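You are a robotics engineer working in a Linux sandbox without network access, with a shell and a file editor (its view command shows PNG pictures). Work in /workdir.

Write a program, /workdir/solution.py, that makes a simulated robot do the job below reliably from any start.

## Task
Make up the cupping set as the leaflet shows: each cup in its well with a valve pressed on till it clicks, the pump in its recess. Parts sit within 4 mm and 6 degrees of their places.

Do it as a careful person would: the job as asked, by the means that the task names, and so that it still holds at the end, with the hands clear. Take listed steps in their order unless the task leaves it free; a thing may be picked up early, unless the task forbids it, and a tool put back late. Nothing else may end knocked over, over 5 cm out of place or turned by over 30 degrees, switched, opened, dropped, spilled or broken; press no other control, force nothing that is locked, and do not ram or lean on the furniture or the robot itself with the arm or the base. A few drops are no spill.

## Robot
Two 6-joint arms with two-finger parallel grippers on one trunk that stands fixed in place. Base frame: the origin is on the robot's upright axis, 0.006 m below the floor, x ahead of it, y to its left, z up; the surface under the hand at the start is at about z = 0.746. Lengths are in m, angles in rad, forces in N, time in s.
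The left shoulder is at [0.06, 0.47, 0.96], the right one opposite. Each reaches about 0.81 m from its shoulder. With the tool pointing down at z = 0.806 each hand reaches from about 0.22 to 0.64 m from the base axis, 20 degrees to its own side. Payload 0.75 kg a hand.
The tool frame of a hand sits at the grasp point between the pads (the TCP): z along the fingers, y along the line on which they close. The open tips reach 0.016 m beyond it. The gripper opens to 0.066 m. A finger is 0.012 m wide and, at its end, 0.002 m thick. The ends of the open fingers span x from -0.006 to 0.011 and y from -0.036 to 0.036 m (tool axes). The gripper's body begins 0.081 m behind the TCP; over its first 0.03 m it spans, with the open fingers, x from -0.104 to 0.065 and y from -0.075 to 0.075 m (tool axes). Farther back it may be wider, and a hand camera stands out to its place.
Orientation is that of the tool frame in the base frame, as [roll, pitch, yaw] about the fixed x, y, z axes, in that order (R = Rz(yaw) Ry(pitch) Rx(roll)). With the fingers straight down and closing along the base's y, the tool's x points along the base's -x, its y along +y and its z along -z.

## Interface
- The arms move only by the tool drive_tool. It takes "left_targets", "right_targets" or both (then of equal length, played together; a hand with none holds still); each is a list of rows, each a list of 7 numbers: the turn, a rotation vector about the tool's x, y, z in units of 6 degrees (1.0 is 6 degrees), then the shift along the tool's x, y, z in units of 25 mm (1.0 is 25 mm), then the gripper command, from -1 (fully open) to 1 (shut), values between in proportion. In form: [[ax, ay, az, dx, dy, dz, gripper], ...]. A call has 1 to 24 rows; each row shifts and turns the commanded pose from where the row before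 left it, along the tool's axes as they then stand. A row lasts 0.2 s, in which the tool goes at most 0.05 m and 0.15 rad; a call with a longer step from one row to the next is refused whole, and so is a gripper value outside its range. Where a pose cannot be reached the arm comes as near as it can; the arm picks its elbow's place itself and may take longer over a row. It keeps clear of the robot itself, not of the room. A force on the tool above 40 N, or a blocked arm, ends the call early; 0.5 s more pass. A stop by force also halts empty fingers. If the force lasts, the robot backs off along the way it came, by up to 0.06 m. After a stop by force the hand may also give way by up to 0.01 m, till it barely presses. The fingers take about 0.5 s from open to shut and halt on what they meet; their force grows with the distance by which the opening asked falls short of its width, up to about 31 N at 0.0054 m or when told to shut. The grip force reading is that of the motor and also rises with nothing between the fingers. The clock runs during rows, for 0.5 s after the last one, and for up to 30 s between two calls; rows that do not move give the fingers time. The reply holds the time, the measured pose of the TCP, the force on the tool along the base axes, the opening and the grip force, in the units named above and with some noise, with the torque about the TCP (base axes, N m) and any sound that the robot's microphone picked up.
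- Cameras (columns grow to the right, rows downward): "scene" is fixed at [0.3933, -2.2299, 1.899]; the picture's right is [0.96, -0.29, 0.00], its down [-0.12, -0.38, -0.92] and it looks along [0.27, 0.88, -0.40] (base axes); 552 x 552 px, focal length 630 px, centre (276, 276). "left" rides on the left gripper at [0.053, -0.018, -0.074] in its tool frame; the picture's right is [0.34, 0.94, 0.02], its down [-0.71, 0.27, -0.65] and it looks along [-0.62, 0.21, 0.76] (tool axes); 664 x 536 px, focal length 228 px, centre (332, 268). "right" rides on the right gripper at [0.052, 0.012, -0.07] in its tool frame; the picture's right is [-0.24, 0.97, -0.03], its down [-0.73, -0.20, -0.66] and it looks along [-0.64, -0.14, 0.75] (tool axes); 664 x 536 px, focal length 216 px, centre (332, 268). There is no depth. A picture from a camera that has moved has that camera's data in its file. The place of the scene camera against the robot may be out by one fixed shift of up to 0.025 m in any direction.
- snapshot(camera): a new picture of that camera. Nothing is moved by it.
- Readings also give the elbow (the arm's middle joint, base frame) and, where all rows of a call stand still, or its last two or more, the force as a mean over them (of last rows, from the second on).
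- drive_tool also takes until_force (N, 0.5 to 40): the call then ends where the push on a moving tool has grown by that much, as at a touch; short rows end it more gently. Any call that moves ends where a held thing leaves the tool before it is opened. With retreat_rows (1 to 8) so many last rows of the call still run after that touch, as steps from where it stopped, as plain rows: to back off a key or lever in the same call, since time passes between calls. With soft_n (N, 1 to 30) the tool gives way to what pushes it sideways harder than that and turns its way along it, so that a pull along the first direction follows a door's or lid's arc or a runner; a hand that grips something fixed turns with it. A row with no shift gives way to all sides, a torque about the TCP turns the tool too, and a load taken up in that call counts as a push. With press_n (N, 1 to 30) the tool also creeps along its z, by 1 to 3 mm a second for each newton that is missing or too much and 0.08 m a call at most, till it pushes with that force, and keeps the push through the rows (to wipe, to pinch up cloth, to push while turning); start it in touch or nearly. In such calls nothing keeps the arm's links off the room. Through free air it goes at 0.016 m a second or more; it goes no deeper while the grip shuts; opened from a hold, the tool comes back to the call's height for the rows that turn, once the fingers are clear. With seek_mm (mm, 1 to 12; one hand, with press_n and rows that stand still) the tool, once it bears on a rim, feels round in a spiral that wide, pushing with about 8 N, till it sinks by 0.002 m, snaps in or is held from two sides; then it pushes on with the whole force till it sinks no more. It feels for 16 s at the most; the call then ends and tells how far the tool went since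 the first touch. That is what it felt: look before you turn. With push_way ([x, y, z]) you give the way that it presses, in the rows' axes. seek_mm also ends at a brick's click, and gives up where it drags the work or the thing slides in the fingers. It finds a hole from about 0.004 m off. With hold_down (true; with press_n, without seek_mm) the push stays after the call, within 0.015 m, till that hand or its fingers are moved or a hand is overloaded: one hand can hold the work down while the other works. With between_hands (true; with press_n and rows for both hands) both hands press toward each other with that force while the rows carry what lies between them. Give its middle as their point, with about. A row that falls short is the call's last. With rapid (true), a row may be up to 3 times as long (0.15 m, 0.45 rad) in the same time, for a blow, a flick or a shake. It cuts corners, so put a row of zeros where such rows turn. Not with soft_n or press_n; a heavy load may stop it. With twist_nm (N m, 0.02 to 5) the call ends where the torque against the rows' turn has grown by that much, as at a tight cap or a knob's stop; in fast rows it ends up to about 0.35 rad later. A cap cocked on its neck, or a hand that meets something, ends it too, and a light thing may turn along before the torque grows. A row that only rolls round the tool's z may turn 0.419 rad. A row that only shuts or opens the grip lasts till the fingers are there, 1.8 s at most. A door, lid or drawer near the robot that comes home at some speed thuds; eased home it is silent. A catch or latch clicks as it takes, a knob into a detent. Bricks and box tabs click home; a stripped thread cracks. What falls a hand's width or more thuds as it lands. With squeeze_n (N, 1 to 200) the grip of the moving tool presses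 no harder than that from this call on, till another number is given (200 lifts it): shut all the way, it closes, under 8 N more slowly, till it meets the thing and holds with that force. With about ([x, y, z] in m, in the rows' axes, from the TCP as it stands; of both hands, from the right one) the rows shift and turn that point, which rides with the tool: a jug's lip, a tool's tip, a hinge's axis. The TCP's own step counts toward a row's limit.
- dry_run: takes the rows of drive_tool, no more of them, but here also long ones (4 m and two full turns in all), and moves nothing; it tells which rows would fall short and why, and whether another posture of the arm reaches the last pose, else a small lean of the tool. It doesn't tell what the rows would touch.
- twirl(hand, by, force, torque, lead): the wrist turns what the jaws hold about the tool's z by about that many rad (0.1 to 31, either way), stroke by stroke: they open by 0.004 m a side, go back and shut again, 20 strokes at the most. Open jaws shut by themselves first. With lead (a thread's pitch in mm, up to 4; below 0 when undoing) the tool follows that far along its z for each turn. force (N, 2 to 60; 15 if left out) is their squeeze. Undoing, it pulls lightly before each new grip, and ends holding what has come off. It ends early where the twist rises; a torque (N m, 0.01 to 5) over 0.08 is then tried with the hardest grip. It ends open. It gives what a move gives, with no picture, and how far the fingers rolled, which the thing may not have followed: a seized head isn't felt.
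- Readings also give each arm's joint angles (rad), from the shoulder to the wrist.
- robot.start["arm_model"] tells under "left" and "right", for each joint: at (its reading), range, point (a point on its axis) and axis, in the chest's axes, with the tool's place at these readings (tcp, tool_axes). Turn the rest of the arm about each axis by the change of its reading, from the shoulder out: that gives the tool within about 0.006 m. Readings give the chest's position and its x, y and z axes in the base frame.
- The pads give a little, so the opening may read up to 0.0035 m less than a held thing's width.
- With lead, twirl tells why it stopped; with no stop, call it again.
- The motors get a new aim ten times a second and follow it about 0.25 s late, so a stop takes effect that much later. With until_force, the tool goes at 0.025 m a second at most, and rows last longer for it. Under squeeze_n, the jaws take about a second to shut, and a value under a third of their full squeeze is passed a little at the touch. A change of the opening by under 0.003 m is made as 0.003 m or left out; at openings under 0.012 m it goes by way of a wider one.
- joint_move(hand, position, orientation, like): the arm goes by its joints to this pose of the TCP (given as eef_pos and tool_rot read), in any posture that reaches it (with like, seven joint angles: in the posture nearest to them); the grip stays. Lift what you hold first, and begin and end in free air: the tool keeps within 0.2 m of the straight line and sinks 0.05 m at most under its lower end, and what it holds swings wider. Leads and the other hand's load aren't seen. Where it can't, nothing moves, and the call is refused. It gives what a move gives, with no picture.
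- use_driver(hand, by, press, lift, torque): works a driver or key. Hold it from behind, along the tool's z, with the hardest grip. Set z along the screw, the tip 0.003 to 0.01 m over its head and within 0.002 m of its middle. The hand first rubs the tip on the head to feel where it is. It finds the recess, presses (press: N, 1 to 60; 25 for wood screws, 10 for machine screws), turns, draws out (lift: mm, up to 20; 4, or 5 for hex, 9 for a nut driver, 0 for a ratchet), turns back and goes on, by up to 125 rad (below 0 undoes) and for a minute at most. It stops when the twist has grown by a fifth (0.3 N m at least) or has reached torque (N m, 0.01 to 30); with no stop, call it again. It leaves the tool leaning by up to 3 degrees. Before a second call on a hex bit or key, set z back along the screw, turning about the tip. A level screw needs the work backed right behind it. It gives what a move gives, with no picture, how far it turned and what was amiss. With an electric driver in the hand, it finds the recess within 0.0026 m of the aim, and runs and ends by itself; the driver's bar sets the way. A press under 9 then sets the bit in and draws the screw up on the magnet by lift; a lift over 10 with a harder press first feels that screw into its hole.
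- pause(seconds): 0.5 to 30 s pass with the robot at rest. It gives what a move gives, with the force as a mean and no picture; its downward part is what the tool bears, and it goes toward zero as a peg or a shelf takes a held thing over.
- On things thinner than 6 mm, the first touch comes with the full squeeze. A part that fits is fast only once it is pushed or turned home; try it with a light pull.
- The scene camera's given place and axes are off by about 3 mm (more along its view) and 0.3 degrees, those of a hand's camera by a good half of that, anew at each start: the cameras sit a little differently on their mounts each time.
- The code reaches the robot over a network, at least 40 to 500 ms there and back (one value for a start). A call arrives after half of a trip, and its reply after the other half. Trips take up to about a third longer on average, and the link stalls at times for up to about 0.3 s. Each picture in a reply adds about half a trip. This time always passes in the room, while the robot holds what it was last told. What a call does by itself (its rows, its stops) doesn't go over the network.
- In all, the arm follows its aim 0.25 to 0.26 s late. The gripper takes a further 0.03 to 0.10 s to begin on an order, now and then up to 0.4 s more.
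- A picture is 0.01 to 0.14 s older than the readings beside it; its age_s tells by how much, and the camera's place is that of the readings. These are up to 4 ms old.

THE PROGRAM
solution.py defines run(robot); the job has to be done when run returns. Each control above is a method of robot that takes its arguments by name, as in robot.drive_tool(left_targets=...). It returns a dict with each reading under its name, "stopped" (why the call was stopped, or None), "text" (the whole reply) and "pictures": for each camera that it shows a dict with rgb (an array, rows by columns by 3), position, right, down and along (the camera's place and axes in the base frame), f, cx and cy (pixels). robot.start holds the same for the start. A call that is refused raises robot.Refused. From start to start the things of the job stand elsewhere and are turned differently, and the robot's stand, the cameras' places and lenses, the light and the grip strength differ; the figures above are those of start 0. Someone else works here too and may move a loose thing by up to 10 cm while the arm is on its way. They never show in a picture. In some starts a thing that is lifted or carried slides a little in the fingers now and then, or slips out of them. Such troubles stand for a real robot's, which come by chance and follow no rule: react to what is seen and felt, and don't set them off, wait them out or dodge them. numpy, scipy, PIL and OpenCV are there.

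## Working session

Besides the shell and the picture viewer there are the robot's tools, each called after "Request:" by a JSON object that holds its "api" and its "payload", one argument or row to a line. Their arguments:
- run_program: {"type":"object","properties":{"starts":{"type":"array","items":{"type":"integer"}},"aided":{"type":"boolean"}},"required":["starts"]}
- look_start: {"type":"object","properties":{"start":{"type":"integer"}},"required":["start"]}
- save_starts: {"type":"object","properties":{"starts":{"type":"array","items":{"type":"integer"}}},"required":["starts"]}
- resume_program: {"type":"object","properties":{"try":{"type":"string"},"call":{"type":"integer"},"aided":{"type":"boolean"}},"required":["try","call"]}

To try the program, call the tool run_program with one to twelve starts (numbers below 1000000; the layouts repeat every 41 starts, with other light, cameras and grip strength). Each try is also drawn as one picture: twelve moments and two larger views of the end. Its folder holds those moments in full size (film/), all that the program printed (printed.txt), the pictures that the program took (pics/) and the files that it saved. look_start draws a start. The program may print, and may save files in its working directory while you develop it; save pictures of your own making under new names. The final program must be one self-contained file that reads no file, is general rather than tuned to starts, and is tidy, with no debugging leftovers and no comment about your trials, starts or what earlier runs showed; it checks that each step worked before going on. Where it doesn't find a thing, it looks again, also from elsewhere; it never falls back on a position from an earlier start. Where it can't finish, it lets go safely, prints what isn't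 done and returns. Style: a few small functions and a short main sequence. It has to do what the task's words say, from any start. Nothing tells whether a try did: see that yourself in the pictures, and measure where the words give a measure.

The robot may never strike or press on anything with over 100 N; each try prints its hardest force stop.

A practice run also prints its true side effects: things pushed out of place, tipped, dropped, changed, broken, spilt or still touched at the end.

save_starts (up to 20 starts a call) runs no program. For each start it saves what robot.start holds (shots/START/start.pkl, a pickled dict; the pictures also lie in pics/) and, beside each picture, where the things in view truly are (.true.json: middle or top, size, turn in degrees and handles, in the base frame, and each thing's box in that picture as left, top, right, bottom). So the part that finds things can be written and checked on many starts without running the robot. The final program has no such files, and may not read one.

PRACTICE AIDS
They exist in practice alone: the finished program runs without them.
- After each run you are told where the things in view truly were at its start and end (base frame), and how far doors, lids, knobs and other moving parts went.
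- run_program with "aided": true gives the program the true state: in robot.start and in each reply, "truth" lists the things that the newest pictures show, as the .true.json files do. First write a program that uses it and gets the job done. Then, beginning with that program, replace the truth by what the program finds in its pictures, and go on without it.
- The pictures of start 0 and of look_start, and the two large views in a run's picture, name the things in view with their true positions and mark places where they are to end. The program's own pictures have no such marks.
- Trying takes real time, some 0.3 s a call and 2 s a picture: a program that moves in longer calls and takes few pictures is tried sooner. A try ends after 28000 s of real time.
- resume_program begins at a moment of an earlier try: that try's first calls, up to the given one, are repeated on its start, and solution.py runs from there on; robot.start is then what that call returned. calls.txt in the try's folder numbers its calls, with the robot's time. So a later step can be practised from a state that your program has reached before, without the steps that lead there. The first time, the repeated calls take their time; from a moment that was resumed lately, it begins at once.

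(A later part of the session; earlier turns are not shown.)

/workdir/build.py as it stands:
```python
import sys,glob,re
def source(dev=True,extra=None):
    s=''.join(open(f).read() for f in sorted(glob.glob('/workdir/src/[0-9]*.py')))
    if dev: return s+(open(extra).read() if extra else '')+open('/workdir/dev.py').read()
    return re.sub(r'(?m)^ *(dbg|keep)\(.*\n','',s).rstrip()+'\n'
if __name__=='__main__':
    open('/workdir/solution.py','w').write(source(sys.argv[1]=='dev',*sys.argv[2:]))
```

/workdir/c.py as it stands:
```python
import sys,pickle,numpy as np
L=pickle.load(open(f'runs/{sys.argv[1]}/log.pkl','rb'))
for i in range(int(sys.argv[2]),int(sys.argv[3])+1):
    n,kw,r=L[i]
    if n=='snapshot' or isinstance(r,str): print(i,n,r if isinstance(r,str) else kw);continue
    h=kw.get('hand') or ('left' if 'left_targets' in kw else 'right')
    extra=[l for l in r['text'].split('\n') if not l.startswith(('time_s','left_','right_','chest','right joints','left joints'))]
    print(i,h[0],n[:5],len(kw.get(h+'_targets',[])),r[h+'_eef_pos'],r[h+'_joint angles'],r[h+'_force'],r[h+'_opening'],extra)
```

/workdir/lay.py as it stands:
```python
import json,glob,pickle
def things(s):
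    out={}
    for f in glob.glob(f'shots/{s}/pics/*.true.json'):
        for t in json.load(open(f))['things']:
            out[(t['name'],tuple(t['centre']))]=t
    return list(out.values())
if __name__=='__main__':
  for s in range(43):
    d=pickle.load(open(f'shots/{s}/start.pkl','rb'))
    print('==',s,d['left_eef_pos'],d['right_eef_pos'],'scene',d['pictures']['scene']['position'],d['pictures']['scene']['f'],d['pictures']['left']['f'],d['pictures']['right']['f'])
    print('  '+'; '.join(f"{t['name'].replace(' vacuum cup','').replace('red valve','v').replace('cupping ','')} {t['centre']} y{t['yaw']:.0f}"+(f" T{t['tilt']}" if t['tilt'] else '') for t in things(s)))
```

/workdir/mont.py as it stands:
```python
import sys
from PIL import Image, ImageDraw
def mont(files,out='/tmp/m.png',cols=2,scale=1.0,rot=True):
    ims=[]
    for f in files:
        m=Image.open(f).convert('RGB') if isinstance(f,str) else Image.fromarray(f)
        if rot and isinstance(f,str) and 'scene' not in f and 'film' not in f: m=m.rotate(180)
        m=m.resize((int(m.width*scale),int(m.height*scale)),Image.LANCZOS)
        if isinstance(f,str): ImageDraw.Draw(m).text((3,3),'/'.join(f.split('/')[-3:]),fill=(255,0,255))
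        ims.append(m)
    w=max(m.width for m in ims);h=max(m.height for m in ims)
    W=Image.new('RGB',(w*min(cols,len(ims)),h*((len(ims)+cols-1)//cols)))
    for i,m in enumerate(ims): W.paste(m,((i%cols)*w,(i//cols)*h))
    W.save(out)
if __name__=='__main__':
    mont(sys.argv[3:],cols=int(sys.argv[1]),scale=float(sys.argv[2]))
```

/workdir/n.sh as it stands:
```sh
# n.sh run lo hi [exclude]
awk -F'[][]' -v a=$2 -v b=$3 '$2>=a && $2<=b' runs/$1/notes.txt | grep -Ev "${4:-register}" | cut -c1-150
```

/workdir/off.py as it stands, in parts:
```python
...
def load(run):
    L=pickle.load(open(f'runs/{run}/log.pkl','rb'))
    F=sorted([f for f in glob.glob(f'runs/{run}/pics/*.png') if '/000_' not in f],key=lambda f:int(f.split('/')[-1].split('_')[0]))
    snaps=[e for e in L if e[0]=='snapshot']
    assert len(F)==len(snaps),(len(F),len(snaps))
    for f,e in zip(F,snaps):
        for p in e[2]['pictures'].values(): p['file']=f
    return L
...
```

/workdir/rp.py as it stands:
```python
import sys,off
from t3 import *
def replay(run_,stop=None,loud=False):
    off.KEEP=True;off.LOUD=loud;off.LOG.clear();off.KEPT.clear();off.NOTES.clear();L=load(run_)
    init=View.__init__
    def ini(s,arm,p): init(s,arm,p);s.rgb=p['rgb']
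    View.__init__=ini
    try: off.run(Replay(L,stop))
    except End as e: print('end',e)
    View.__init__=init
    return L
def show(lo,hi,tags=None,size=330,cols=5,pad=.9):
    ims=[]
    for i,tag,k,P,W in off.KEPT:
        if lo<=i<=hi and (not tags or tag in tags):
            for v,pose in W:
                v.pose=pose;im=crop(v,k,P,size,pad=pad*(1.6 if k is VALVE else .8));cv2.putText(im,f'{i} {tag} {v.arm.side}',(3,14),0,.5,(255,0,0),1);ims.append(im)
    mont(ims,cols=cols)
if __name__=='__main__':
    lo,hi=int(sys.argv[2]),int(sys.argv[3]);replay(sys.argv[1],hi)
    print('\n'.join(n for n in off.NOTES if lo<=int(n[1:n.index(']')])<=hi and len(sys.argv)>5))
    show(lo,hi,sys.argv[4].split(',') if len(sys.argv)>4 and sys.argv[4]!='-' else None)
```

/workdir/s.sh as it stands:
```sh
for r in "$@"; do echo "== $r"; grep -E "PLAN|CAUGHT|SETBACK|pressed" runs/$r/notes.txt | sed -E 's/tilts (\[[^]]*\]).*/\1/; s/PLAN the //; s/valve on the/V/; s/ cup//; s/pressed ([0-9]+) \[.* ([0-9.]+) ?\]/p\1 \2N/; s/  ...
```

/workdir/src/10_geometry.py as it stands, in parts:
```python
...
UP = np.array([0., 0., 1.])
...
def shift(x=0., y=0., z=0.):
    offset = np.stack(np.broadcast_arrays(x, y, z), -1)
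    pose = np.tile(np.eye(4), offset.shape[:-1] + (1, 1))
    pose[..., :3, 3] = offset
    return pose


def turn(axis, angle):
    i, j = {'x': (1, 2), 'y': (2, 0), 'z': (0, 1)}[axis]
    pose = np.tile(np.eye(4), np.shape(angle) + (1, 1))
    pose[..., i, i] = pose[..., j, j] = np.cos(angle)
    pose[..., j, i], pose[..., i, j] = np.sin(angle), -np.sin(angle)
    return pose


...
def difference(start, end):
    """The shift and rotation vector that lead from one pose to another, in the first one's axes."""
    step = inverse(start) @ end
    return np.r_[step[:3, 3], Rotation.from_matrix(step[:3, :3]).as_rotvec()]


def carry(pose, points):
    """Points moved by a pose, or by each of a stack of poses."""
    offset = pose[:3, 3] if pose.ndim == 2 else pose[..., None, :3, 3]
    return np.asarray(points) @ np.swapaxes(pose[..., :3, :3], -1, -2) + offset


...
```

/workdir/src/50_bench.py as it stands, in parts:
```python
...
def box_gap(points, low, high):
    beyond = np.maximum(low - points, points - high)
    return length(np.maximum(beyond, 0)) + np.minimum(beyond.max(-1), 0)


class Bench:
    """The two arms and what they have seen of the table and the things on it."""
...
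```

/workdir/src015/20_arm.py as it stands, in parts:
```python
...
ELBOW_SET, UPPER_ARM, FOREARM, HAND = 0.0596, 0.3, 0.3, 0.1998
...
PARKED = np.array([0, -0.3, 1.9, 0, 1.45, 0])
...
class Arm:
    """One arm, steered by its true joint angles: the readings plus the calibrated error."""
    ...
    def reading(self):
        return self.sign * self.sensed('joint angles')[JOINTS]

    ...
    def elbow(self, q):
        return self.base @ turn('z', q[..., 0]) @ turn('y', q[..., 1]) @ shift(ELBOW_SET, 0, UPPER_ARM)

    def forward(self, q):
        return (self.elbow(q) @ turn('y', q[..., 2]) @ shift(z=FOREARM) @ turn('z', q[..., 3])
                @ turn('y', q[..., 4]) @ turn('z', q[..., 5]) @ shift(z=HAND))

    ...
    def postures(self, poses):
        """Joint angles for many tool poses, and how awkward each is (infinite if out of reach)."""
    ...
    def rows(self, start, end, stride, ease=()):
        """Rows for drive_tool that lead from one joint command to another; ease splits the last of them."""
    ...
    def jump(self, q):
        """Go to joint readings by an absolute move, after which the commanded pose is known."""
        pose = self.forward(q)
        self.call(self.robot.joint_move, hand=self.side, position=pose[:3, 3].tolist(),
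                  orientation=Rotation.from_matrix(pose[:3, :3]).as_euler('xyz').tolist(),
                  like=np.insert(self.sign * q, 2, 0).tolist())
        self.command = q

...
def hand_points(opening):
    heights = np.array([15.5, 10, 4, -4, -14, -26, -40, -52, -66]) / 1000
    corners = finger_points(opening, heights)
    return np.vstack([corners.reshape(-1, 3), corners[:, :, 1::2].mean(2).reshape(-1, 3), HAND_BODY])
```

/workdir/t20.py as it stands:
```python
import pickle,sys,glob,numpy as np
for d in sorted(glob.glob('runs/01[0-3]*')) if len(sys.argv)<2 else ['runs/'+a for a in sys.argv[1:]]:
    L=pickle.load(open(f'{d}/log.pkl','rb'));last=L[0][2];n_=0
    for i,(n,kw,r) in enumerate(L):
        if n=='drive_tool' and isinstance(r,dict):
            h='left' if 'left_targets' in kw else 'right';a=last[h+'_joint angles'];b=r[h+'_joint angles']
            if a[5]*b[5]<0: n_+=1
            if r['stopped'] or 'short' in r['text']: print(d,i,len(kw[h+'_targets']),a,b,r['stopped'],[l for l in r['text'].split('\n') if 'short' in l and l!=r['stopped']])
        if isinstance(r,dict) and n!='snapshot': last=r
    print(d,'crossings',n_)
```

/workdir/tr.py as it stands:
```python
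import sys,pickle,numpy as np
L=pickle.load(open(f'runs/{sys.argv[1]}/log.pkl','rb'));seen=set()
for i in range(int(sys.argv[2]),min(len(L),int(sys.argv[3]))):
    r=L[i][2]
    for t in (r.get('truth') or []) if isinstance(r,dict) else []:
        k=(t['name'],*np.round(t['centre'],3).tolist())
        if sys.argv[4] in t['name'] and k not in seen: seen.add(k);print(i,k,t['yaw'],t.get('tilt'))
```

```bash
cd /workdir; rm -rf src015; cp -r src src016; python3 tr.py 016_start37 625 640 "red valve"; bash s.sh 016_start37 016_start23 016_start27 | cut -c1-1700; bash n.sh 016_start54 630 667 | grep -B2 -A1 -E "broad|refine valve 0\.[0-6]" | cut -c1-140 | tail -12; python3 t20.py 016_start5 016_start23 016_start27 | sed 's/hand out of reach, approached as far as the arm can//; s/runs.016_//' | cut -c1-260 | head -30
```

```text
625 ('red valve', 0.485, 0.106, 0.818) 130.0 0
625 ('red valve', 0.477, -0.016, 0.818) -161.0 0
625 ('red valve', 0.475, -0.066, 0.818) -175.0 0
627 ('red valve', 0.483, 0.041, 0.818) 122.0 0
631 ('red valve', 0.491, 0.174, 0.818) -20.0 0
== 016_start37
[75] small 0.33 left [21, 21];[109] medium 0.01 left [14, 14];[142] slim 0.5 left relay [-35, -35];[166] slim 0.0 right [21, 21];[185] CAUGHT;[203] large 0.01 left [14, 14];[235] broad 0.0 left [21, 21];[266] V small 1.12 right [-20, 70];[296] p6 19.6N True;[310] V medium 1.02 right relay [12, 6];[333] V medium 1.0 left [-20, 70];[361] p4 13.2N True;[373] V slim 1.12 right relay [-1, -1];[391] V slim 0.79 right [-27, 63];[419] p5 12.6N True;[433] V large 4.27 right relay [-10, 0];[458] V large 1.0 left [-20, 70];[486] p4 10.5N True;[501] V broad 4.34 right relay [21, 18];[526] V broad 1.55 left relay [1, 1];[543] V broad 0.79 left [-20, 70];[573] p5 14.1N True;[585] pump 0.83 right relay [-1, -1];[604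] pump 0.29 left [1, 1];

== 016_start23
[110] SETBACK the left arm fell short of its aim;[122] slim 1.22 left [21, 21];[125] SETBACK stopped in row 4 (left hand): the arm was blocked (hand on the robot's body); the commanded pose is now the measured one;[126] SETBACK in recover;[127] SETBACK in recover;[128] SETBACK in recover;[133] small 0.23 left [7, 7];[155] CAUGHT;[174] medium 0.24 left [-14, -14];[211] large 0.3 left [-21, -21];[242] broad 0.08 left [0, 0];[272] slim 1.06 left relay [-35, -35];[275] SETBACK the left arm stalled;[282] slim 1.09 left relay [-42, -42];[284] SETBACK it found no way there; nothing moved;[285] SETBACK in recover;[286] SETBACK in recover;[287] SETBACK in recover;[291] slim 1.09 left relay [-42, -42];[293] SETBACK it found no way there; nothing moved;[294] SETBACK in recover;[295] SETBACK in recover;[296] SETBACK in recover;[302] V small 1.0 right [-20, 70];[333] p5 12.5N True;[346] V medium 1.17 right relay [1, 1];[365] V medium 1.07 right [-20, 70];[394] p5 19.9N True;[407] V large 1.21 right relay [1, 1];[430] V large 0.9 left [-34, 56];[434] SETBACK the left arm stalled;[435] SETBACK in recover;[436] SETBACK in recover;[437] SETBACK in recover;[445] V large 3.21 right relay [0, 0];[466] V large 0.87 right [-20, 70];[497] p5 20.N True;[510] V broad 5.6 right relay [21, -18];

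== 016_start27
[44] medium 2.81 left relay [-9, -8];[49] SETBACK the left arm stalled;[56] medium 2.91 left relay [-13, -8];[59] SETBACK the left arm stalled;[67] large 0.11 left [7, 7];[101] small 0.45 left [35, 35];[136] slim 0.5 left relay [-35, -35];[159] slim 0.0 right [21, 21];[193] broad 0.01 left [14, 14];[222] medium 2.09 left relay [-29, -29];[243] medium 1.07 left relay [47, -42];[250] SETBACK the left arm stalled;[258] medium 1.13 left relay [48, -42];[263] SETBACK the left arm stalled;[272] medium 1.29 left relay [48, -42];[277] SETBACK the left arm stalled;[285] V large 0.45 right [28, 28];[313] p5 16.7N True;[326] V small 0.42 right [-27, 63];[352] p5 15.2N True;[365] V slim 1.11 right [-29, 63];[400] p5 15.1N True;[413] V broad 0.91 right [-20, 70];[442] p5 15.4N True;[454] pump 0.37 right [-2, -1];[493] medium 1.56 left [48, -42];[498] SETBACK the left arm stalled;[506] medium 1.55 left [48, -42];[511] SETBACK the left arm stalled;[520] medium 1.55 left relay [48, -42];[525] SETBACK the left arm stalled;[533] medium 1.46 left relay [48, -42];[538] SETBACK the left arm stalled;[546] medium 1.28 left relay [47, -42];[551] SETBACK the left arm stalled;[566] medium 1.55 left [48, -42];[570] SETBACK it found no way there; nothing moved;[571] SETBACK in recover;[572] SETBACK in recover;[573] SETBACK in recover;[579] medium 1.56 left [48, -42];[584] SETBACK the left arm stalled;[592] medium 2.0 left relay [55, -35];

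[643] refine pump 0.7 0.64 [-1.2 0.5 -0.9] [0.16, -0.99, 0.0] | true [-1, 0, 3] T0
[643] CONFIRM the pump [1.4 0.9]
[649] refine broad cup 0.6 0.53 [ 0.2 -0.9 2. ] [-0.02, 0.04, 1.0] | true [1, -3, 6] T0
[649] CONFIRM the broad cup [0.5 1.7]
[654] refine valve 0.98 0.0 [-1.9 0.4 0.5] [-0.04, -0.02, 1.0] | true [-1, -3, 5] T0
--
[654] refine pump 0.69 0.65 [-1.2 0.4 -0.8] [0.16, -0.99, -0.0] | true [-1, 0, 3] T0
[654] CONFIRM the pump [1.3 1. ]
[660] refine broad cup 0.6 0.54 [ 0.7 -1.7 0.3] [-0.02, 0.04, 1.0] | true [1, -3, 6] T0
[660] CONFIRM the broad cup [0.5 1.7]
[665] refine valve 0.98 0.0 [-2. 0.3 0.1] [-0.04, -0.02, 1.0] | true [-1, -3, 4] T0
start5 357 5 [1.08, 0.298, 0.0, 2.41, 0.017, -0.391, -0.033] [1.082, 0.379, 0.0, 2.405, 0.021, -0.468, -0.033] None ["right : row 4 (row 4: the arm would meet the robot's body; short by 0.004 m and 0.0 rad)"]
start5 crossings 20
start23 123 17 [0.314, -0.75, 0.0, 2.651, -0.038, 1.241, 1.059] [0.326, -0.653, 0.0, 2.644, -0.059, 1.196, 1.332] None ["left : row 4 (row 4: the arm would meet the robot's body; short by 0.007 m and 0.122 rad)"]
start23 125 15 [0.328, -0.653, 0.0, 2.644, -0.059, 1.196, 1.332] [0.321, -0.614, 0.0, 2.637, -0.072, 1.178, 1.408] stopped in row 4 (left hand): the arm was blocked (hand on the robot's body); the commanded pose is now the measured one ["left : row 4 (row 4: t
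start23 275 5 [0.274, 0.147, 0.0, 2.443, -0.016, 1.159, -0.045] [0.271, 0.154, 0.0, 2.44, -0.014, 1.159, -0.049] None ["left : row 1 (row 1: the arm would meet the robot's body; short by 0.005 m and 0.017 rad)"]
start23 283 14 [0.298, -0.763, 0.0, 2.66, -0.038, 1.246, 0.998] [0.274, 0.124, 0.0, 2.421, -0.023, 1.257, 0.099] None ["left : row 10 (row 10: the arm would meet the robot's body; short by 0.004 m and 0.035 rad)"]
start23 292 14 [0.278, -0.766, 0.0, 2.651, -0.026, 1.225, 0.972] [0.29, 0.176, 0.0, 2.389, -0.016, 1.271, 0.042] None ["left : row 11 (row 11: the arm would meet the robot's body; short by 0.005 m and 0.052 rad)"]
start23 434 7 [1.314, 0.833, 0.0, 1.23, -0.291, 0.501, -2.679] [1.314, 0.833, 0.0, 1.23, -0.297, 0.501, -2.674] None ["left : row 2 (row 2: the arm would meet the robot's body; short by 0.014 m and 0.017 rad)"]
start23 476 12 [0.977, 0.621, 0.0, 1.56, 0.667, 0.042, -0.466] [0.988, 0.63, 0.0, 1.538, 0.733, 0.026, -0.534] None ["right : row 1 (row 1: the arm can't take that pose from this posture; short by 0.006 m and 0.035 rad)"]
start23 crossings 14
start27 49 8 [0.52, 0.009, 0.0, 2.677, 0.044, 0.539, 0.218] [0.52, 0.009, 0.0, 2.677, 0.044, 0.539, 0.218] None ["left : row 2 (row 2: the arm would meet the robot's body; short by 0.009 m and 0.0 rad)"]
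start27 59 5 [0.677, -0.01, 0.0, 2.613, -0.169, 0.71, 0.553] [0.677, -0.002, 0.0, 2.615, -0.168, 0.698, 0.555] None ["left : row 2 (row 2: the arm would meet the robot's body; short by 0.005 m and 0.0 rad)"]
start27 246 5 [1.152, 0.36, 0.0, 2.276, 0.204, -0.389, -0.105] [1.155, 0.393, 0.0, 2.279, 0.204, -0.401, -0.106] None ["left : row 4 (row 4: the arm would meet the robot's body; short by 0.003 m and 0.0 rad)"]
start27 250 6 [1.155, 0.4, 0.0, 2.276, 0.213, -0.387, -0.11] [1.157, 0.4, 0.0, 2.276, 0.227, -0.384, -0.119] None ["left : row 1 (row 1: the arm would meet the robot's body; short by 0.004 m and 0.0 rad)"]
start27 263 5 [1.152, 0.405, 0.0, 2.288, 0.187, -0.422, -0.096] [1.152, 0.408, 0.0, 2.288, 0.187, -0.424, -0.094] None ["left : row 2 (row 2: the arm would meet the robot's body; short by 0.008 m and 0.017 rad)"]
start27 277 5 [1.161, 0.403, 0.0, 2.285, 0.225, -0.421, -0.117] [1.161, 0.403, 0.0, 2.285, 0.227, -0.417, -0.12] None ["left : row 1 (row 1: the arm would meet the robot's body; short by 0.004 m and 0.0 rad)"]
start27 498 5 [1.154, 0.408, 0.0, 2.286, 0.199, -0.429, -0.093] [1.155, 0.412, 0.0, 2.286, 0.208, -0.435, -0.096] None ["left : row 2 (row 2: the arm would meet the robot's body; short by 0.008 m and 0.017 rad)"]
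start27 511 5 [1.161, 0.398, 0.0, 2.288, 0.225, -0.426, -0.12] [1.161, 0.414, 0.0, 2.292, 0.209, -0.457, -0.105] None ["left : row 2 (row 2: the arm would meet the robot's body; short by 0.005 m and 0.017 rad)"]
start27 525 5 [1.15, 0.403, 0.0, 2.281, 0.187, -0.408, -0.093] [1.15, 0.41, 0.0, 2.281, 0.183, -0.41, -0.072] None ["left : row 2 (row 2: the arm would meet the robot's body; short by 0.007 m and 0.017 rad)"]
start27 538 5 [1.159, 0.393, 0.0, 2.288, 0.199, -0.426, -0.11] [1.161, 0.394, 0.0, 2.29, 0.208, -0.429, -0.113] None ["left : row 2 (row 2: the arm would meet the robot's body; short by 0.012 m and 0.017 rad)"]
start27 551 5 [1.15, 0.403, 0.0, 2.283, 0.183, -0.403, -0.093] [1.152, 0.405, 0.0, 2.285, 0.199, -0.414, -0.086] None ["left : row 2 (row 2: the arm would meet the robot's body; short by 0.007 m and 0.017 rad)"]
start27 569 5 [1.155, 0.363, 0.0, 2.283, 0.22, -0.419, -0.106] [1.164, 0.389, 0.0, 2.285, 0.232, -0.422, -0.12] None ["left : row 3 (row 3: the arm would meet the robot's body; short by 0.004 m and 0.0 rad)"]
start27 584 5 [1.152, 0.405, 0.0, 2.286, 0.185, -0.436, -0.089] [1.154, 0.407, 0.0, 2.286, 0.169, -0.435, -0.073] None ["left : row 2 (row 2: the arm would meet the robot's body; short by 0.01 m and 0.035 rad)"]
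start27 596 5 [1.087, 0.449, 0.0, 2.337, -0.131, -0.632, 0.283] [1.089, 0.449, 0.0, 2.337, -0.129, -0.628, 0.283] None ["left : row 2 (row 2: the arm would meet the robot's body; short by 0.009 m and 0.035 rad)"]
start27 crossings 33
```

```bash
cd /workdir && cat > t21.py <<'E'
from off import *
import sys
ims=[]
for run,i in (('016_start5',357),('016_start23',123),('016_start23',125),('016_start23',275),('016_start23',283),('016_start23',292),('016_start23',434),('016_start27',49),('016_start27',59),('016_start27',250),('016_start27',596),('013_start0',59)):
    L=pickle.load(open(f'runs/{run}/log.pkl','rb'));n,kw,r=L[i];h='left' if 'left_targets' in kw else 'right'
    class R: start=L[0][2]
    a=Arm(R,h,[]);a.reply=r;q=a.reading();T=a.forward(q);P=carry(T,hand_points(r[h+'_opening']));k=P[:,0].argmin()
    print(run,i,'tcp',(T[:3,3]*1000).round(),'wrist',(carry(T,-HAND*UP)*1000).round(),'elbow',(a.elbow(q)[:3,3]*1000).round(),'minx',(P[k]*1000).round(),(hand_points(.03)[k]*1000).round())
E
python3 t21.py; python3 -c "
import cv2,glob,numpy as np
F=['start0/pics/000_scene.png']+[glob.glob(f'shots/{s}/pics/*scene*.png')[0] for s in (23,27)]
cv2.imwrite('/tmp/m.png',np.hstack([cv2.resize(cv2.imread(f),None,fx=1.1,fy=1.1) for f in F]))"
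```

```text
016_start5 357 tcp [ 258. -102.  800.] wrist [ 187. -230.  936.] elbow [ 138. -323. 1217.] minx [ 138. -239.  902.] [  45.   40. -200.]
016_start23 123 tcp [187. 439. 913.] wrist [ 192.  425. 1112.] elbow [ -68.  513. 1234.] minx [108. 448. 991.] [ 33.  75. -75.]
016_start23 125 tcp [191. 440. 909.] wrist [ 198.  424. 1108.] elbow [ -58.  509. 1240.] minx [113. 442. 988.] [ 33.  75. -75.]
016_start23 275 tcp [202. 433. 828.] wrist [312. 400. 991.] elbow [ 161.  442. 1247.] minx [176. 409. 923.] [ 68. -33. -68.]
016_start23 283 tcp [198. 436. 844.] wrist [ 315.  398. 1002.] elbow [ 153.  444. 1250.] minx [175. 406. 835.] [  8. -17.  16.]
016_start23 292 tcp [202. 431. 840.] wrist [323. 391. 993.] elbow [ 167.  438. 1245.] minx [177. 402. 832.] [  8. -17.  16.]
016_start23 434 tcp [ 249. -140.  812.] wrist [194. -39. 976.] elbow [ 127.  217. 1118.] minx [140. -97. 883.] [ -33.   75. -110.]
016_start27 49 tcp [212. 378. 791.] wrist [229. 373. 990.] elbow [ 114.  439. 1259.] minx [144. 362. 865.] [ 68. -33. -68.]
016_start27 59 tcp [212. 375. 805.] wrist [ 224.  338. 1001.] elbow [ 106.  433. 1260.] minx [142. 348. 873.] [ 68. -33. -68.]
016_start27 250 tcp [258.  60. 812.] wrist [183. 189. 945.] elbow [ 129.  313. 1213.] minx [133. 195. 912.] [  45.  -40. -200.]
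016_start27 596 tcp [257.  61. 812.] wrist [194. 214. 923.] elbow [ 145.  307. 1204.] minx [141. 214. 894.] [  45.  -40. -200.]
013_start0 59 tcp [325. 434. 775.] wrist [176. 455. 906.] elbow [ 254.  445. 1195.] minx [143. 415. 875.] [  45.  -40. -200.]
```

View /tmp/m.png

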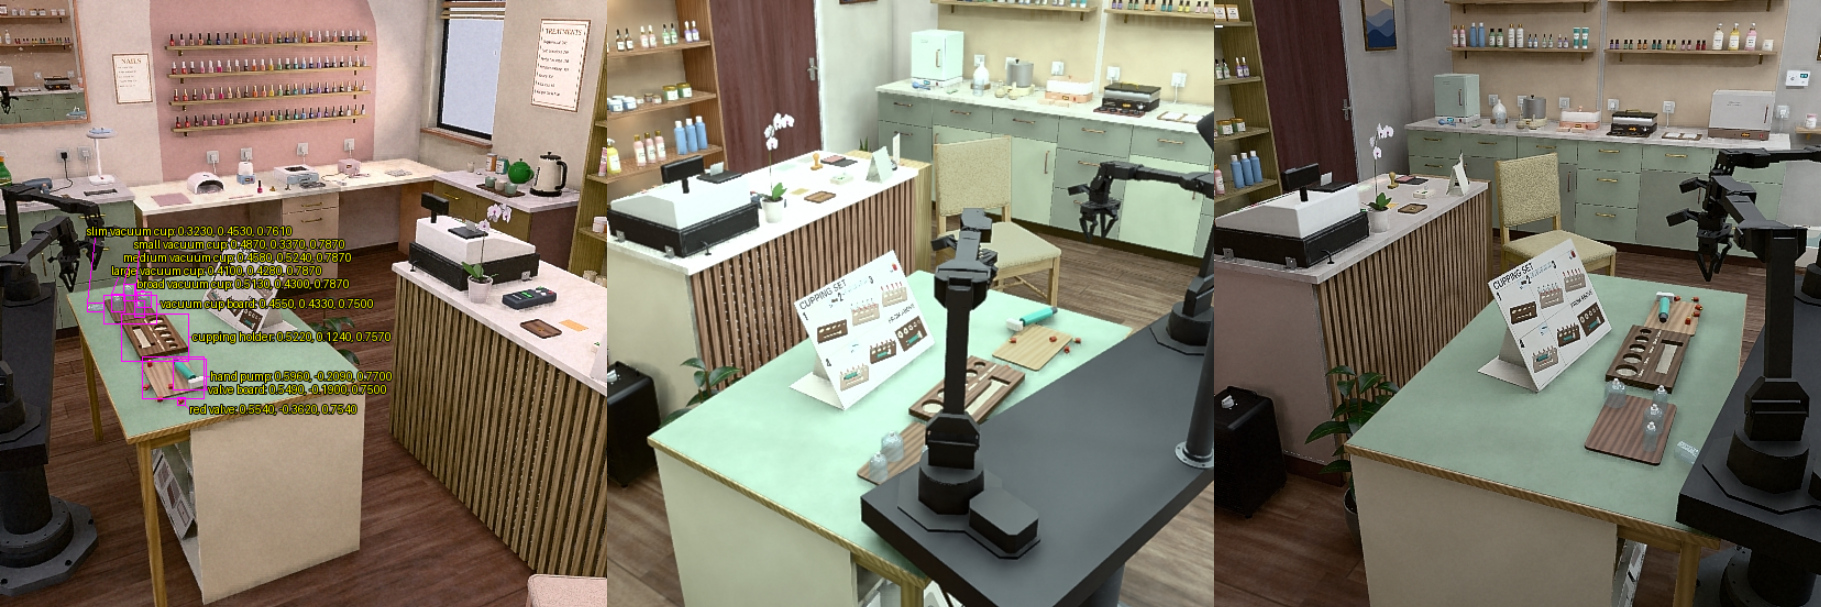

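```bash
cd /workdir && cat > x2.py <<'E'

def run(robot):
    import re
    b=Bench(robot);a=b.arms[0];out=[]
    for arm in b.arms: arm.jump(PARKED)
    T0=a.forward(PARKED);rng=np.random.default_rng(1);n=0
    while n<500:
        y=rng.uniform(-0.1,0.85);z=rng.uniform(0.75,0.95);yaw=np.arctan2(y-.47,.2)+rng.normal(0,.3)
        G=shift(rng.uniform(.15,.3),y,z)@turn('z',yaw)@turn('y',np.pi-rng.uniform(-.9,1))@turn('z',rng.choice([0,0,rng.uniform(-2.8,2.8)]))
        S=shift(.12)@G
        (q,_),c=a.postures(np.array([G,S]))
        if not np.isfinite(c).all() or _[4]<.2 or q[4]<.2: continue
        P=carry(G,hand_points(.066));m=box_gap(P,np.array([-1,-.62,.83]),np.array([.165,.62,.89])).min()
        if not -.025<m<.035: continue
        n+=1;rows=[]
        for A,B in((T0,S),(S,G)):
            d=difference(A,B);rows.append([*(d[3:]/np.radians(6)).tolist(),*(d[:3]/.025).tolist(),-1])
        try: t=robot.dry_run(left_targets=rows)['text']
        except robot.Refused as e: t='REF '+str(e)
        out.append((G,q,t))
        if n<5: print(m,t[:400])
    pickle.dump(out,open('probe.pkl','wb'))
E
python3 build.py dev x2.py
```

```text
(no output)
```

Request:
{"api": "run_program", "payload": {
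  "starts": [23],
  "aided": true
}}

```text
start 23: the program ran to its end; ended at 44 s after 502 calls; force stops 0; side effects: none; picture: runs/017_start23/film.png
truly, at the start (base frame, m): cupping holder middle [0.371, 0.081, 0.745], turned -77.0 degrees; broad vacuum cup middle [0.319, 0.396, 0.775], turned 124.0 degrees; large vacuum cup middle [0.231, 0.356, 0.775], turned -76.0 degrees; medium vacuum cup middle [0.283, 0.468, 0.775], turned 57.0 degrees; small vacuum cup middle [0.251, 0.274, 0.775], turned -76.0 degrees; slim vacuum cup middle [0.192, 0.433, 0.775], turned -167.0 degrees; hand pump middle [0.511, -0.362, 0.758], turned 83.0 degrees; red valve middle [0.393, -0.308, 0.752], turned -20.0 degrees; red valve middle [0.389, -0.09, 0.743], turned 73.0 degrees; red valve middle [0.339, -0.301, 0.743], turned -151.0 degrees; red valve middle [0.35, -0.363, 0.743], turned 126.0 degrees; red valve middle [0.47, -0.209, 0.752], turned -35.0 degrees; valve board middle [0.422, -0.247, 0.739], turned -78.0 degrees; vacuum cup board middle [0.275, 0.365, 0.739], turned -76.0 degrees; cupping set leaflet middle [0.68, 0.178, 0.867], turned -77.0 degrees
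truly, at the end (base frame, m): cupping holder middle [0.371, 0.081, 0.745], turned -77.0 degrees; broad vacuum cup middle [0.319, 0.396, 0.775], turned 124.0 degrees; large vacuum cup middle [0.231, 0.356, 0.775], turned -76.0 degrees; medium vacuum cup middle [0.283, 0.468, 0.775], turned 57.0 degrees; small vacuum cup middle [0.251, 0.274, 0.775], turned -76.0 degrees; slim vacuum cup middle [0.192, 0.433, 0.775], turned -167.0 degrees; hand pump middle [0.511, -0.362, 0.758], turned 83.0 degrees; red valve middle [0.393, -0.308, 0.752], turned -20.0 degrees; red valve middle [0.389, -0.09, 0.743], turned 73.0 degrees; red valve middle [0.339, -0.301, 0.743], turned -151.0 degrees; red valve middle [0.35, -0.363, 0.743], turned 126.0 degrees; red valve middle [0.47, -0.209, 0.752], turned -35.0 degrees; vacuum cup board middle [0.275, 0.365, 0.739], turned -76.0 degrees; valve board middle [0.422, -0.247, 0.739], turned -78.0 degrees
0.03389790883353881 every row is in reach
-0.004752469822997929 every row is in reach
0.006548166795466298 every row is in reach
0.02750201562847039 every row is in reach
cpu 1 calls 503
```

```bash
cd /workdir && python3 build.py dev; cat > t22.py <<'E'
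from off import *
import re,collections
D=pickle.load(open('runs/017_start23/probe.pkl','rb'))
print(collections.Counter(re.sub(r'[\d.]+','#',t)[:130] for _,_,t in D).most_common(6))
hit=np.array(["robot's body" in t for _,_,t in D]);G=np.array([d[0] for d in D])
H=hand_points(.066);P=carry(G,H)
res=[]
for X in np.arange(.13,.2,.005):
 for Y in (.56,.58,.6,.62):
  for Z0 in (.7,.78,.8,.81,.82,.83,.84):
   for Z1 in np.arange(.86,.92,.01):
    m=box_gap(P,np.array([-1,-Y,Z0]),np.array([X,Y,Z1])).min(1)
    e=min((((m<t)!=hit).sum(),t) for t in(0,.005,.01,.015,.02));res.append((e,round(X,3),Y,Z0,round(Z1,3)))
res.sort();print(hit.sum(),*res[:8],sep='\n')
(_,t),X,Y,Z0,Z1=res[0];g=box_gap(P,np.array([-1,-Y,Z0]),np.array([X,Y,Z1]));m=g.min(1)
for i in np.where((m<t)!=hit)[0]: print(hit[i],round(m[i]*1000),(H[g[i].argmin()]*1000).round(),(P[i,g[i].argmin()]*1000).round(),D[i][1].round(2).tolist(),re.findall(r'short by ([\d.]+)',D[i][2]))
E
python3 t22.py | cut -c1-900 | head -60
```

```text
[('every row is in reach', 385), ("left hand would fall short: row # (row #: the arm would meet the robot's body; short by # m and # rad; no clear posture reaches th", 106), ('left hand would fall short: row #, # (row #: joint # at its end (# is at the shoulder); short by # m and # rad; another posture of', 5), ('left hand would fall short: row #, # (row #: joint # at its end (# is at the shoulder); short by # m and # rad; no clear posture r', 3), ('left hand would fall short: row # (row #: joint # at its end (# is at the shoulder); short by # m and # rad; another posture of th', 1)]
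106
((np.int64(37), 0), np.float64(0.16), 0.6, 0.7, np.float64(0.86))
((np.int64(37), 0), np.float64(0.16), 0.6, 0.78, np.float64(0.86))
((np.int64(37), 0.005), np.float64(0.155), 0.6, 0.7, np.float64(0.86))
((np.int64(37), 0.005), np.float64(0.155), 0.6, 0.78, np.float64(0.86))
((np.int64(38), 0), np.float64(0.16), 0.6, 0.8, np.float64(0.86))
((np.int64(38), 0), np.float64(0.165), 0.6, 0.7, np.float64(0.86))
((np.int64(38), 0), np.float64(0.165), 0.6, 0.78, np.float64(0.86))
((np.int64(38), 0), np.float64(0.17), 0.58, 0.7, np.float64(0.86))
False -7 [  8. -35.  16.] [151. 157. 853.] [-1.24, -0.03, 2.31, 0.15, 0.64, -0.33] []
True 4 [ 25. -49. -40.] [164. 102. 855.] [-1.1, 0.52, 1.75, -0.13, 1.2, -0.3] ['0.014']
False -9 [ 68.  33. -68.] [149. 169. 851.] [-1.18, 0.25, 2.22, 0.17, 0.26, -1.16] []
True 1 [ -1. -35.  16.] [161. 433. 760.] [-0.31, 0.32, 2.54, -0.16, 0.77, 2.33] ['0.018']
True 2 [ -1. -33.  16.] [162. 548. 848.] [0.32, 0.11, 2.41, 0.07, 1.45, -2.48] ['0.02']
False -8 [  8. -35.  16.] [152.  98. 847.] [-1.17, 0.41, 1.72, -0.13, 1.31, -0.57] []
True 2 [ 68.  33. -68.] [162. 566. 846.] [0.69, 0.25, 2.51, -0.1, 0.63, -0.14] ['0.006']
True 31 [ 8. 33. 16.] [181. 563. 884.] [0.58, -0.43, 2.56, -0.0, 1.3, 1.46] ['0.021']
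True 4 [ 33. -75. -75.] [164. -26. 830.] [-1.2, 0.86, 1.28, -0.03, 1.1, -0.29] ['0.004']
True 13 [ 8. 35. 16.] [173. 556. 778.] [0.36, 0.47, 2.3, 0.02, 1.18, 0.01] ['0.006']
True 17 [ -1. -33.  16.] [167. 504. 876.] [0.01, 0.06, 2.4, 0.25, 1.39, 0.9] ['0.005']
True 14 [ 8. 35. 16.] [174. 571. 808.] [0.73, 0.35, 2.27, -0.17, 1.26, -0.12] ['0.005']
True 7 [-26.  58. -66.] [167. 578. 856.] [0.56, 0.15, 2.56, 0.1, 0.62, -1.63] ['0.017']
True 22 [ -1. -33.  16.] [129. 473. 882.] [-0.1, -0.15, 2.56, 0.2, 1.45, 0.2] ['0.042']
False -5 [ -1. -33.  16.] [153. 139. 855.] [-1.16, 0.33, 1.83, -0.06, 1.31, -0.16] []
True 12 [ 32. -54. -52.] [167. 504. 870.] [0.31, -0.04, 2.65, 0.23, 0.76, 0.46] ['0.004']
False -4 [ 8. 33. 16.] [146. 232. 856.] [-0.94, 0.28, 2.05, -0.19, 1.34, -2.44] []
True 6 [ 32. -54. -52.] [160.  16. 866.] [-1.23, 0.53, 1.66, -0.11, 0.59, 0.25] ['0.004']
True 11 [ -1. -35.  16.] [163. 420. 870.] [-0.23, -0.45, 2.65, 0.05, 1.17, 0.16] ['0.012']
True 5 [ -1. -35.  16.] [165. 452. 801.] [-0.16, 0.11, 2.57, -0.16, 0.95, 2.6] ['0.013']
True 15 [  8. -35.  16.] [175. 376. 823.] [-0.38, 0.21, 2.38, -0.04, 1.23, -0.04] ['0.005']
True 1 [ 16. -75. -75.] [160.  28. 861.] [-1.18, 0.84, 1.27, -0.01, 1.54, -0.01] ['0.011']
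False -4 [  4. -36.  10.] [156. 159. 855.] [-1.33, -0.09, 2.45, 0.68, 0.35, -0.05] []
True 19 [  8. -33.  16.] [158. 510. 879.] [0.32, -0.13, 2.48, -0.01, 1.28, 1.6] ['0.012']
True 8 [  33.  -75. -110.] [168. -16. 858.] [-1.21, 0.88, 1.23, -0.02, 0.93, 0.17] ['0.007']
False -3 [10. 36. 10.] [157. 254. 857.] [-1.15, 0.45, 1.9, 0.06, 1.49, -1.63] []
True 1 [-105.   -9.  -81.] [156. 109. 861.] [-1.02, 0.42, 2.04, -0.04, 0.89, 1.36] ['0.005']
True 7 [ 54. -33. -68.] [161. 302. 867.] [-0.75, 0.16, 2.46, -0.05, 0.74, -0.32] ['0.005']
True 25 [-1. 35. 16.] [163. 485. 884.] [0.28, -0.56, 2.65, 0.02, 1.14, -2.16] ['0.005']
False 0 [ 14. -40.  -4.] [160. -63. 859.] [-1.38, 0.54, 1.53, 0.28, 0.73, -0.66] []
True 36 [ -1. -33.  16.] [152. 420. 896.] [-0.12, -0.57, 2.63, -0.03, 1.36, -0.1] ['0.018']
True 6 [ 21. -45. -26.] [166. 105. 856.] [-1.16, 0.25, 2.08, -0.06, 0.51, 0.15] ['0.004']
True 2 [ 32. -54. -52.] [162. 174. 854.] [-1.07, 0.2, 2.28, 0.08, 0.5, -0.29] ['0.005']
True 21 [-1. 33. 16.] [150. 452. 881.] [-0.13, -0.21, 2.53, -0.18, 1.38, -0.24] ['0.022']
True 2 [-105.  -26.  -81.] [162. -34. 860.] [-1.28, 0.64, 1.47, 0.21, 1.4, 0.47] ['0.007']
True 6 [ 16. -75. -75.] [166. 100. 858.] [-1.11, 0.73, 1.55, 0.03, 1.52, 0.04] ['0.006']
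True 5 [ 17. -42. -14.] [165. 161. 857.] [-1.11, 0.12, 2.21, -0.03, 0.63, 0.11] ['0.004']
```

```bash
cd /workdir && grep -B3 -A2 "SETBACK" runs/016_start51/notes.txt | cut -c1-140; bash n.sh 016_start23 500 522 | cut -c1-150;  python3 tr.py 016_start23 0 522 "red valve" | grep -E "0.3[789]., -0.0[89]"; python3 tr.py 016_start23 0 522 "holder"; python3 c.py 016_start23 108 111 | cut -c1-200; bash n.sh 016_start23 0 122 | cut -c1-90 | awk 'NR%3==1'; python3 -c "
import lay
print(sorted((min((t['centre'][0],t['name'][:5]) for t in lay.things(s)),s) for s in range(41))[:12])"
```

```text
[522] shut 0.0219 0.023 30.8
[528] set down [-0.4 0.5 -0.5] [-2.1 -0.1 1.6]
[535] refine valve 0.26 0.19 [ 4.9 -8.5 4. ] [0.16, -0.99, 0.01] | true [4, 7, 6] T90
[535] SETBACK the valve is not where it was expected
[543] found valve 0.97 [ 489.1 -601.6 750.8] [0.99, -0.06, 0.1]
[549] refine valve 0.98 0.99 [-0.2 -0.6 1.2] [1.0, -0.05, 0.07] | true [6, 3, 5] T90
[503] refine valve 0.74 0.51 [ 0.6 -1.2 -1. ] [0.04, 0.05, 1.0] | true [7, 3, 0] T0
[503] CONFIRM the valve on the large cup [1.2 0.7]
[510] refine valve 0.88 0.82 [ 3.1 -4.3 6. ] [0.96, -0.27, -0.05] | true [6, 3, 0] T90
[510] PLAN the valve on the broad cup 5.6 right relay 0.023 tilts [21, -18] [399.4 -87.2 757.5] [267.1 -16.3 758.6]
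[512] refine valve 0.9 0.93 [-0.1 -0.3 0.3] [0.96, -0.27, -0.04] | true [6, 3, 0] T90
[518] at pick [-3.1 1.8 -0.2] [-3.7 -2.7 23.5]
[519] shut 0.0156 0.023 32.9
0 ('red valve', 0.389, -0.09, 0.743) 73.0 90
517 ('red valve', 0.382, -0.088, 0.745) 15.0 0
519 ('red valve', 0.392, -0.091, 0.754) 9.0 14
520 ('red valve', 0.386, -0.092, 0.745) -3.0 0
0 ('cupping holder', 0.371, 0.081, 0.745) -77.0 0
516 ('cupping holder', 0.371, 0.083, 0.745) -77.0 0
517 ('cupping holder', 0.37, 0.085, 0.745) -78.0 0
108 l drive 18 [0.1525, 0.4668, 0.9959] [-0.606, -0.7, 0.0, 2.454, 0.286, 1.77, 1.89] [2.0, 1.2, 0.1] 0.066 []
109 snapshot {'camera': 'left'}
110 l drive 21 [0.0678, 0.4305, 1.0097] [1.056, -1.302, 0.0, 2.499, 0.066, 1.78, 1.306] [1.2, -0.1, 1.5] 0.066 []
111 l joint 0 [0.0679, 0.4305, 1.0097] [1.052, -1.302, 0.0, 2.499, 0.066, 1.78, 1.3] [0.4, -1.0, 2.0] 0.066 []
[29] holder 12 12 [377.6 84.2 757.3] [([ 15.7, -3.3, -0.5, -15.4, -7.5, -37. ]), ([-28.3, 
[34] found valve 0.93 [ 402.3 -295.3 751.5] [-0.33, -0.94, 0.03]
[40] found valve 0.94 [ 468.3 -216.5 751.4] [0.56, 0.83, 0.06]
[40] found valve 0.77 [ 344.5 -370.4 742.8] [0.8, 0.6, -0.02]
[46] found small cup 0.89 [254.4 277.1 745.4] [-0.0, 0.0, 1.0]
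[51] found broad cup 0.9 [321.4 399.1 743.5] [-0.01, -0.02, 1.0]
[57] found broad cup 0.9 [321.4 399.1 743.4] [-0.01, -0.02, 1.0]
[63] found broad cup 0.9 [321.4 399.1 743.4] [-0.01, -0.02, 1.0]
[72] found medium cup 0.89 [285. 470.5 743.9] [-0.0, -0.01, 1.0]
[77] found small cup 0.9 [255.3 276.6 744.1] [-0.02, -0.02, 1.0]
[83] found broad cup 0.93 [321.2 399.4 744.9] [0.0, -0.01, 1.0]
[91] found broad cup 0.93 [321.2 399.4 744.9] [0.0, -0.01, 1.0]
[110] SETBACK the left arm fell short of its aim
[122] CONFIRM the slim cup [528.5 1.6]
[((0.151, 'slim '), 21), ((0.192, 'slim '), 23), ((0.202, 'slim '), 20), ((0.207, 'mediu'), 27), ((0.213, 'slim '), 2), ((0.242, 'red v'), 24), ((0.261, 'red v'), 39), ((0.264, 'large'), 15), ((0.265, 'red v'), 8), ((0.267, 'red v'), 40), ((0.269, 'slim '), 9), ((0.274, 'red v'), 22)]
```

```bash
cd /workdir && bash n.sh 016_start51 508 535 | cut -c1-150; python3 tr.py 016_start51 515 545 "red valve" | grep -v 0.814; python3 rp.py 016_start51 535 535 >/dev/null
```

```text
[508] set down [0.4 1.3 2. ] [-0.2 0.4 0.5]
[515] refine valve 0.94 0.95 [-4.6 -7.2 0.1] [0.99, 0.1, 0.02] | true [5, 4, 3] T90
[515] PLAN the valve on the slim cup 4.42 right relay 0.023 tilts [-21, 18] [ 542.4 -236.7 763.6] [ 498.2 -583.7 764.6]
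[519] refine valve 0.95 0.93 [ 0.1 -0.4 -0. ] [0.99, 0.1, 0.04] | true [5, 3, 3] T90
[521] at pick [-0. 0.2 -0.9] [1.2 0.5 0.7]
[522] shut 0.0219 0.023 30.8
[528] set down [-0.4 0.5 -0.5] [-2.1 -0.1 1.6]
[535] refine valve 0.26 0.19 [ 4.9 -8.5 4. ] [0.16, -0.99, 0.01] | true [4, 7, 6] T90
[535] SETBACK the valve is not where it was expected
515 ('red valve', 0.541, -0.234, 0.748) -85.0 90
522 ('red valve', 0.539, -0.235, 0.754) -30.0 61
523 ('red valve', 0.538, -0.234, 0.803) -30.0 61
524 ('red valve', 0.5, -0.582, 0.8) -46.0 60
525 ('red valve', 0.499, -0.585, 0.8) -46.0 60
526 ('red valve', 0.493, -0.583, 0.765) -47.0 61
527 ('red valve', 0.494, -0.582, 0.768) -47.0 61
528 ('red valve', 0.494, -0.582, 0.752) -47.0 60
529 ('red valve', 0.494, -0.606, 0.748) 87.0 89
```

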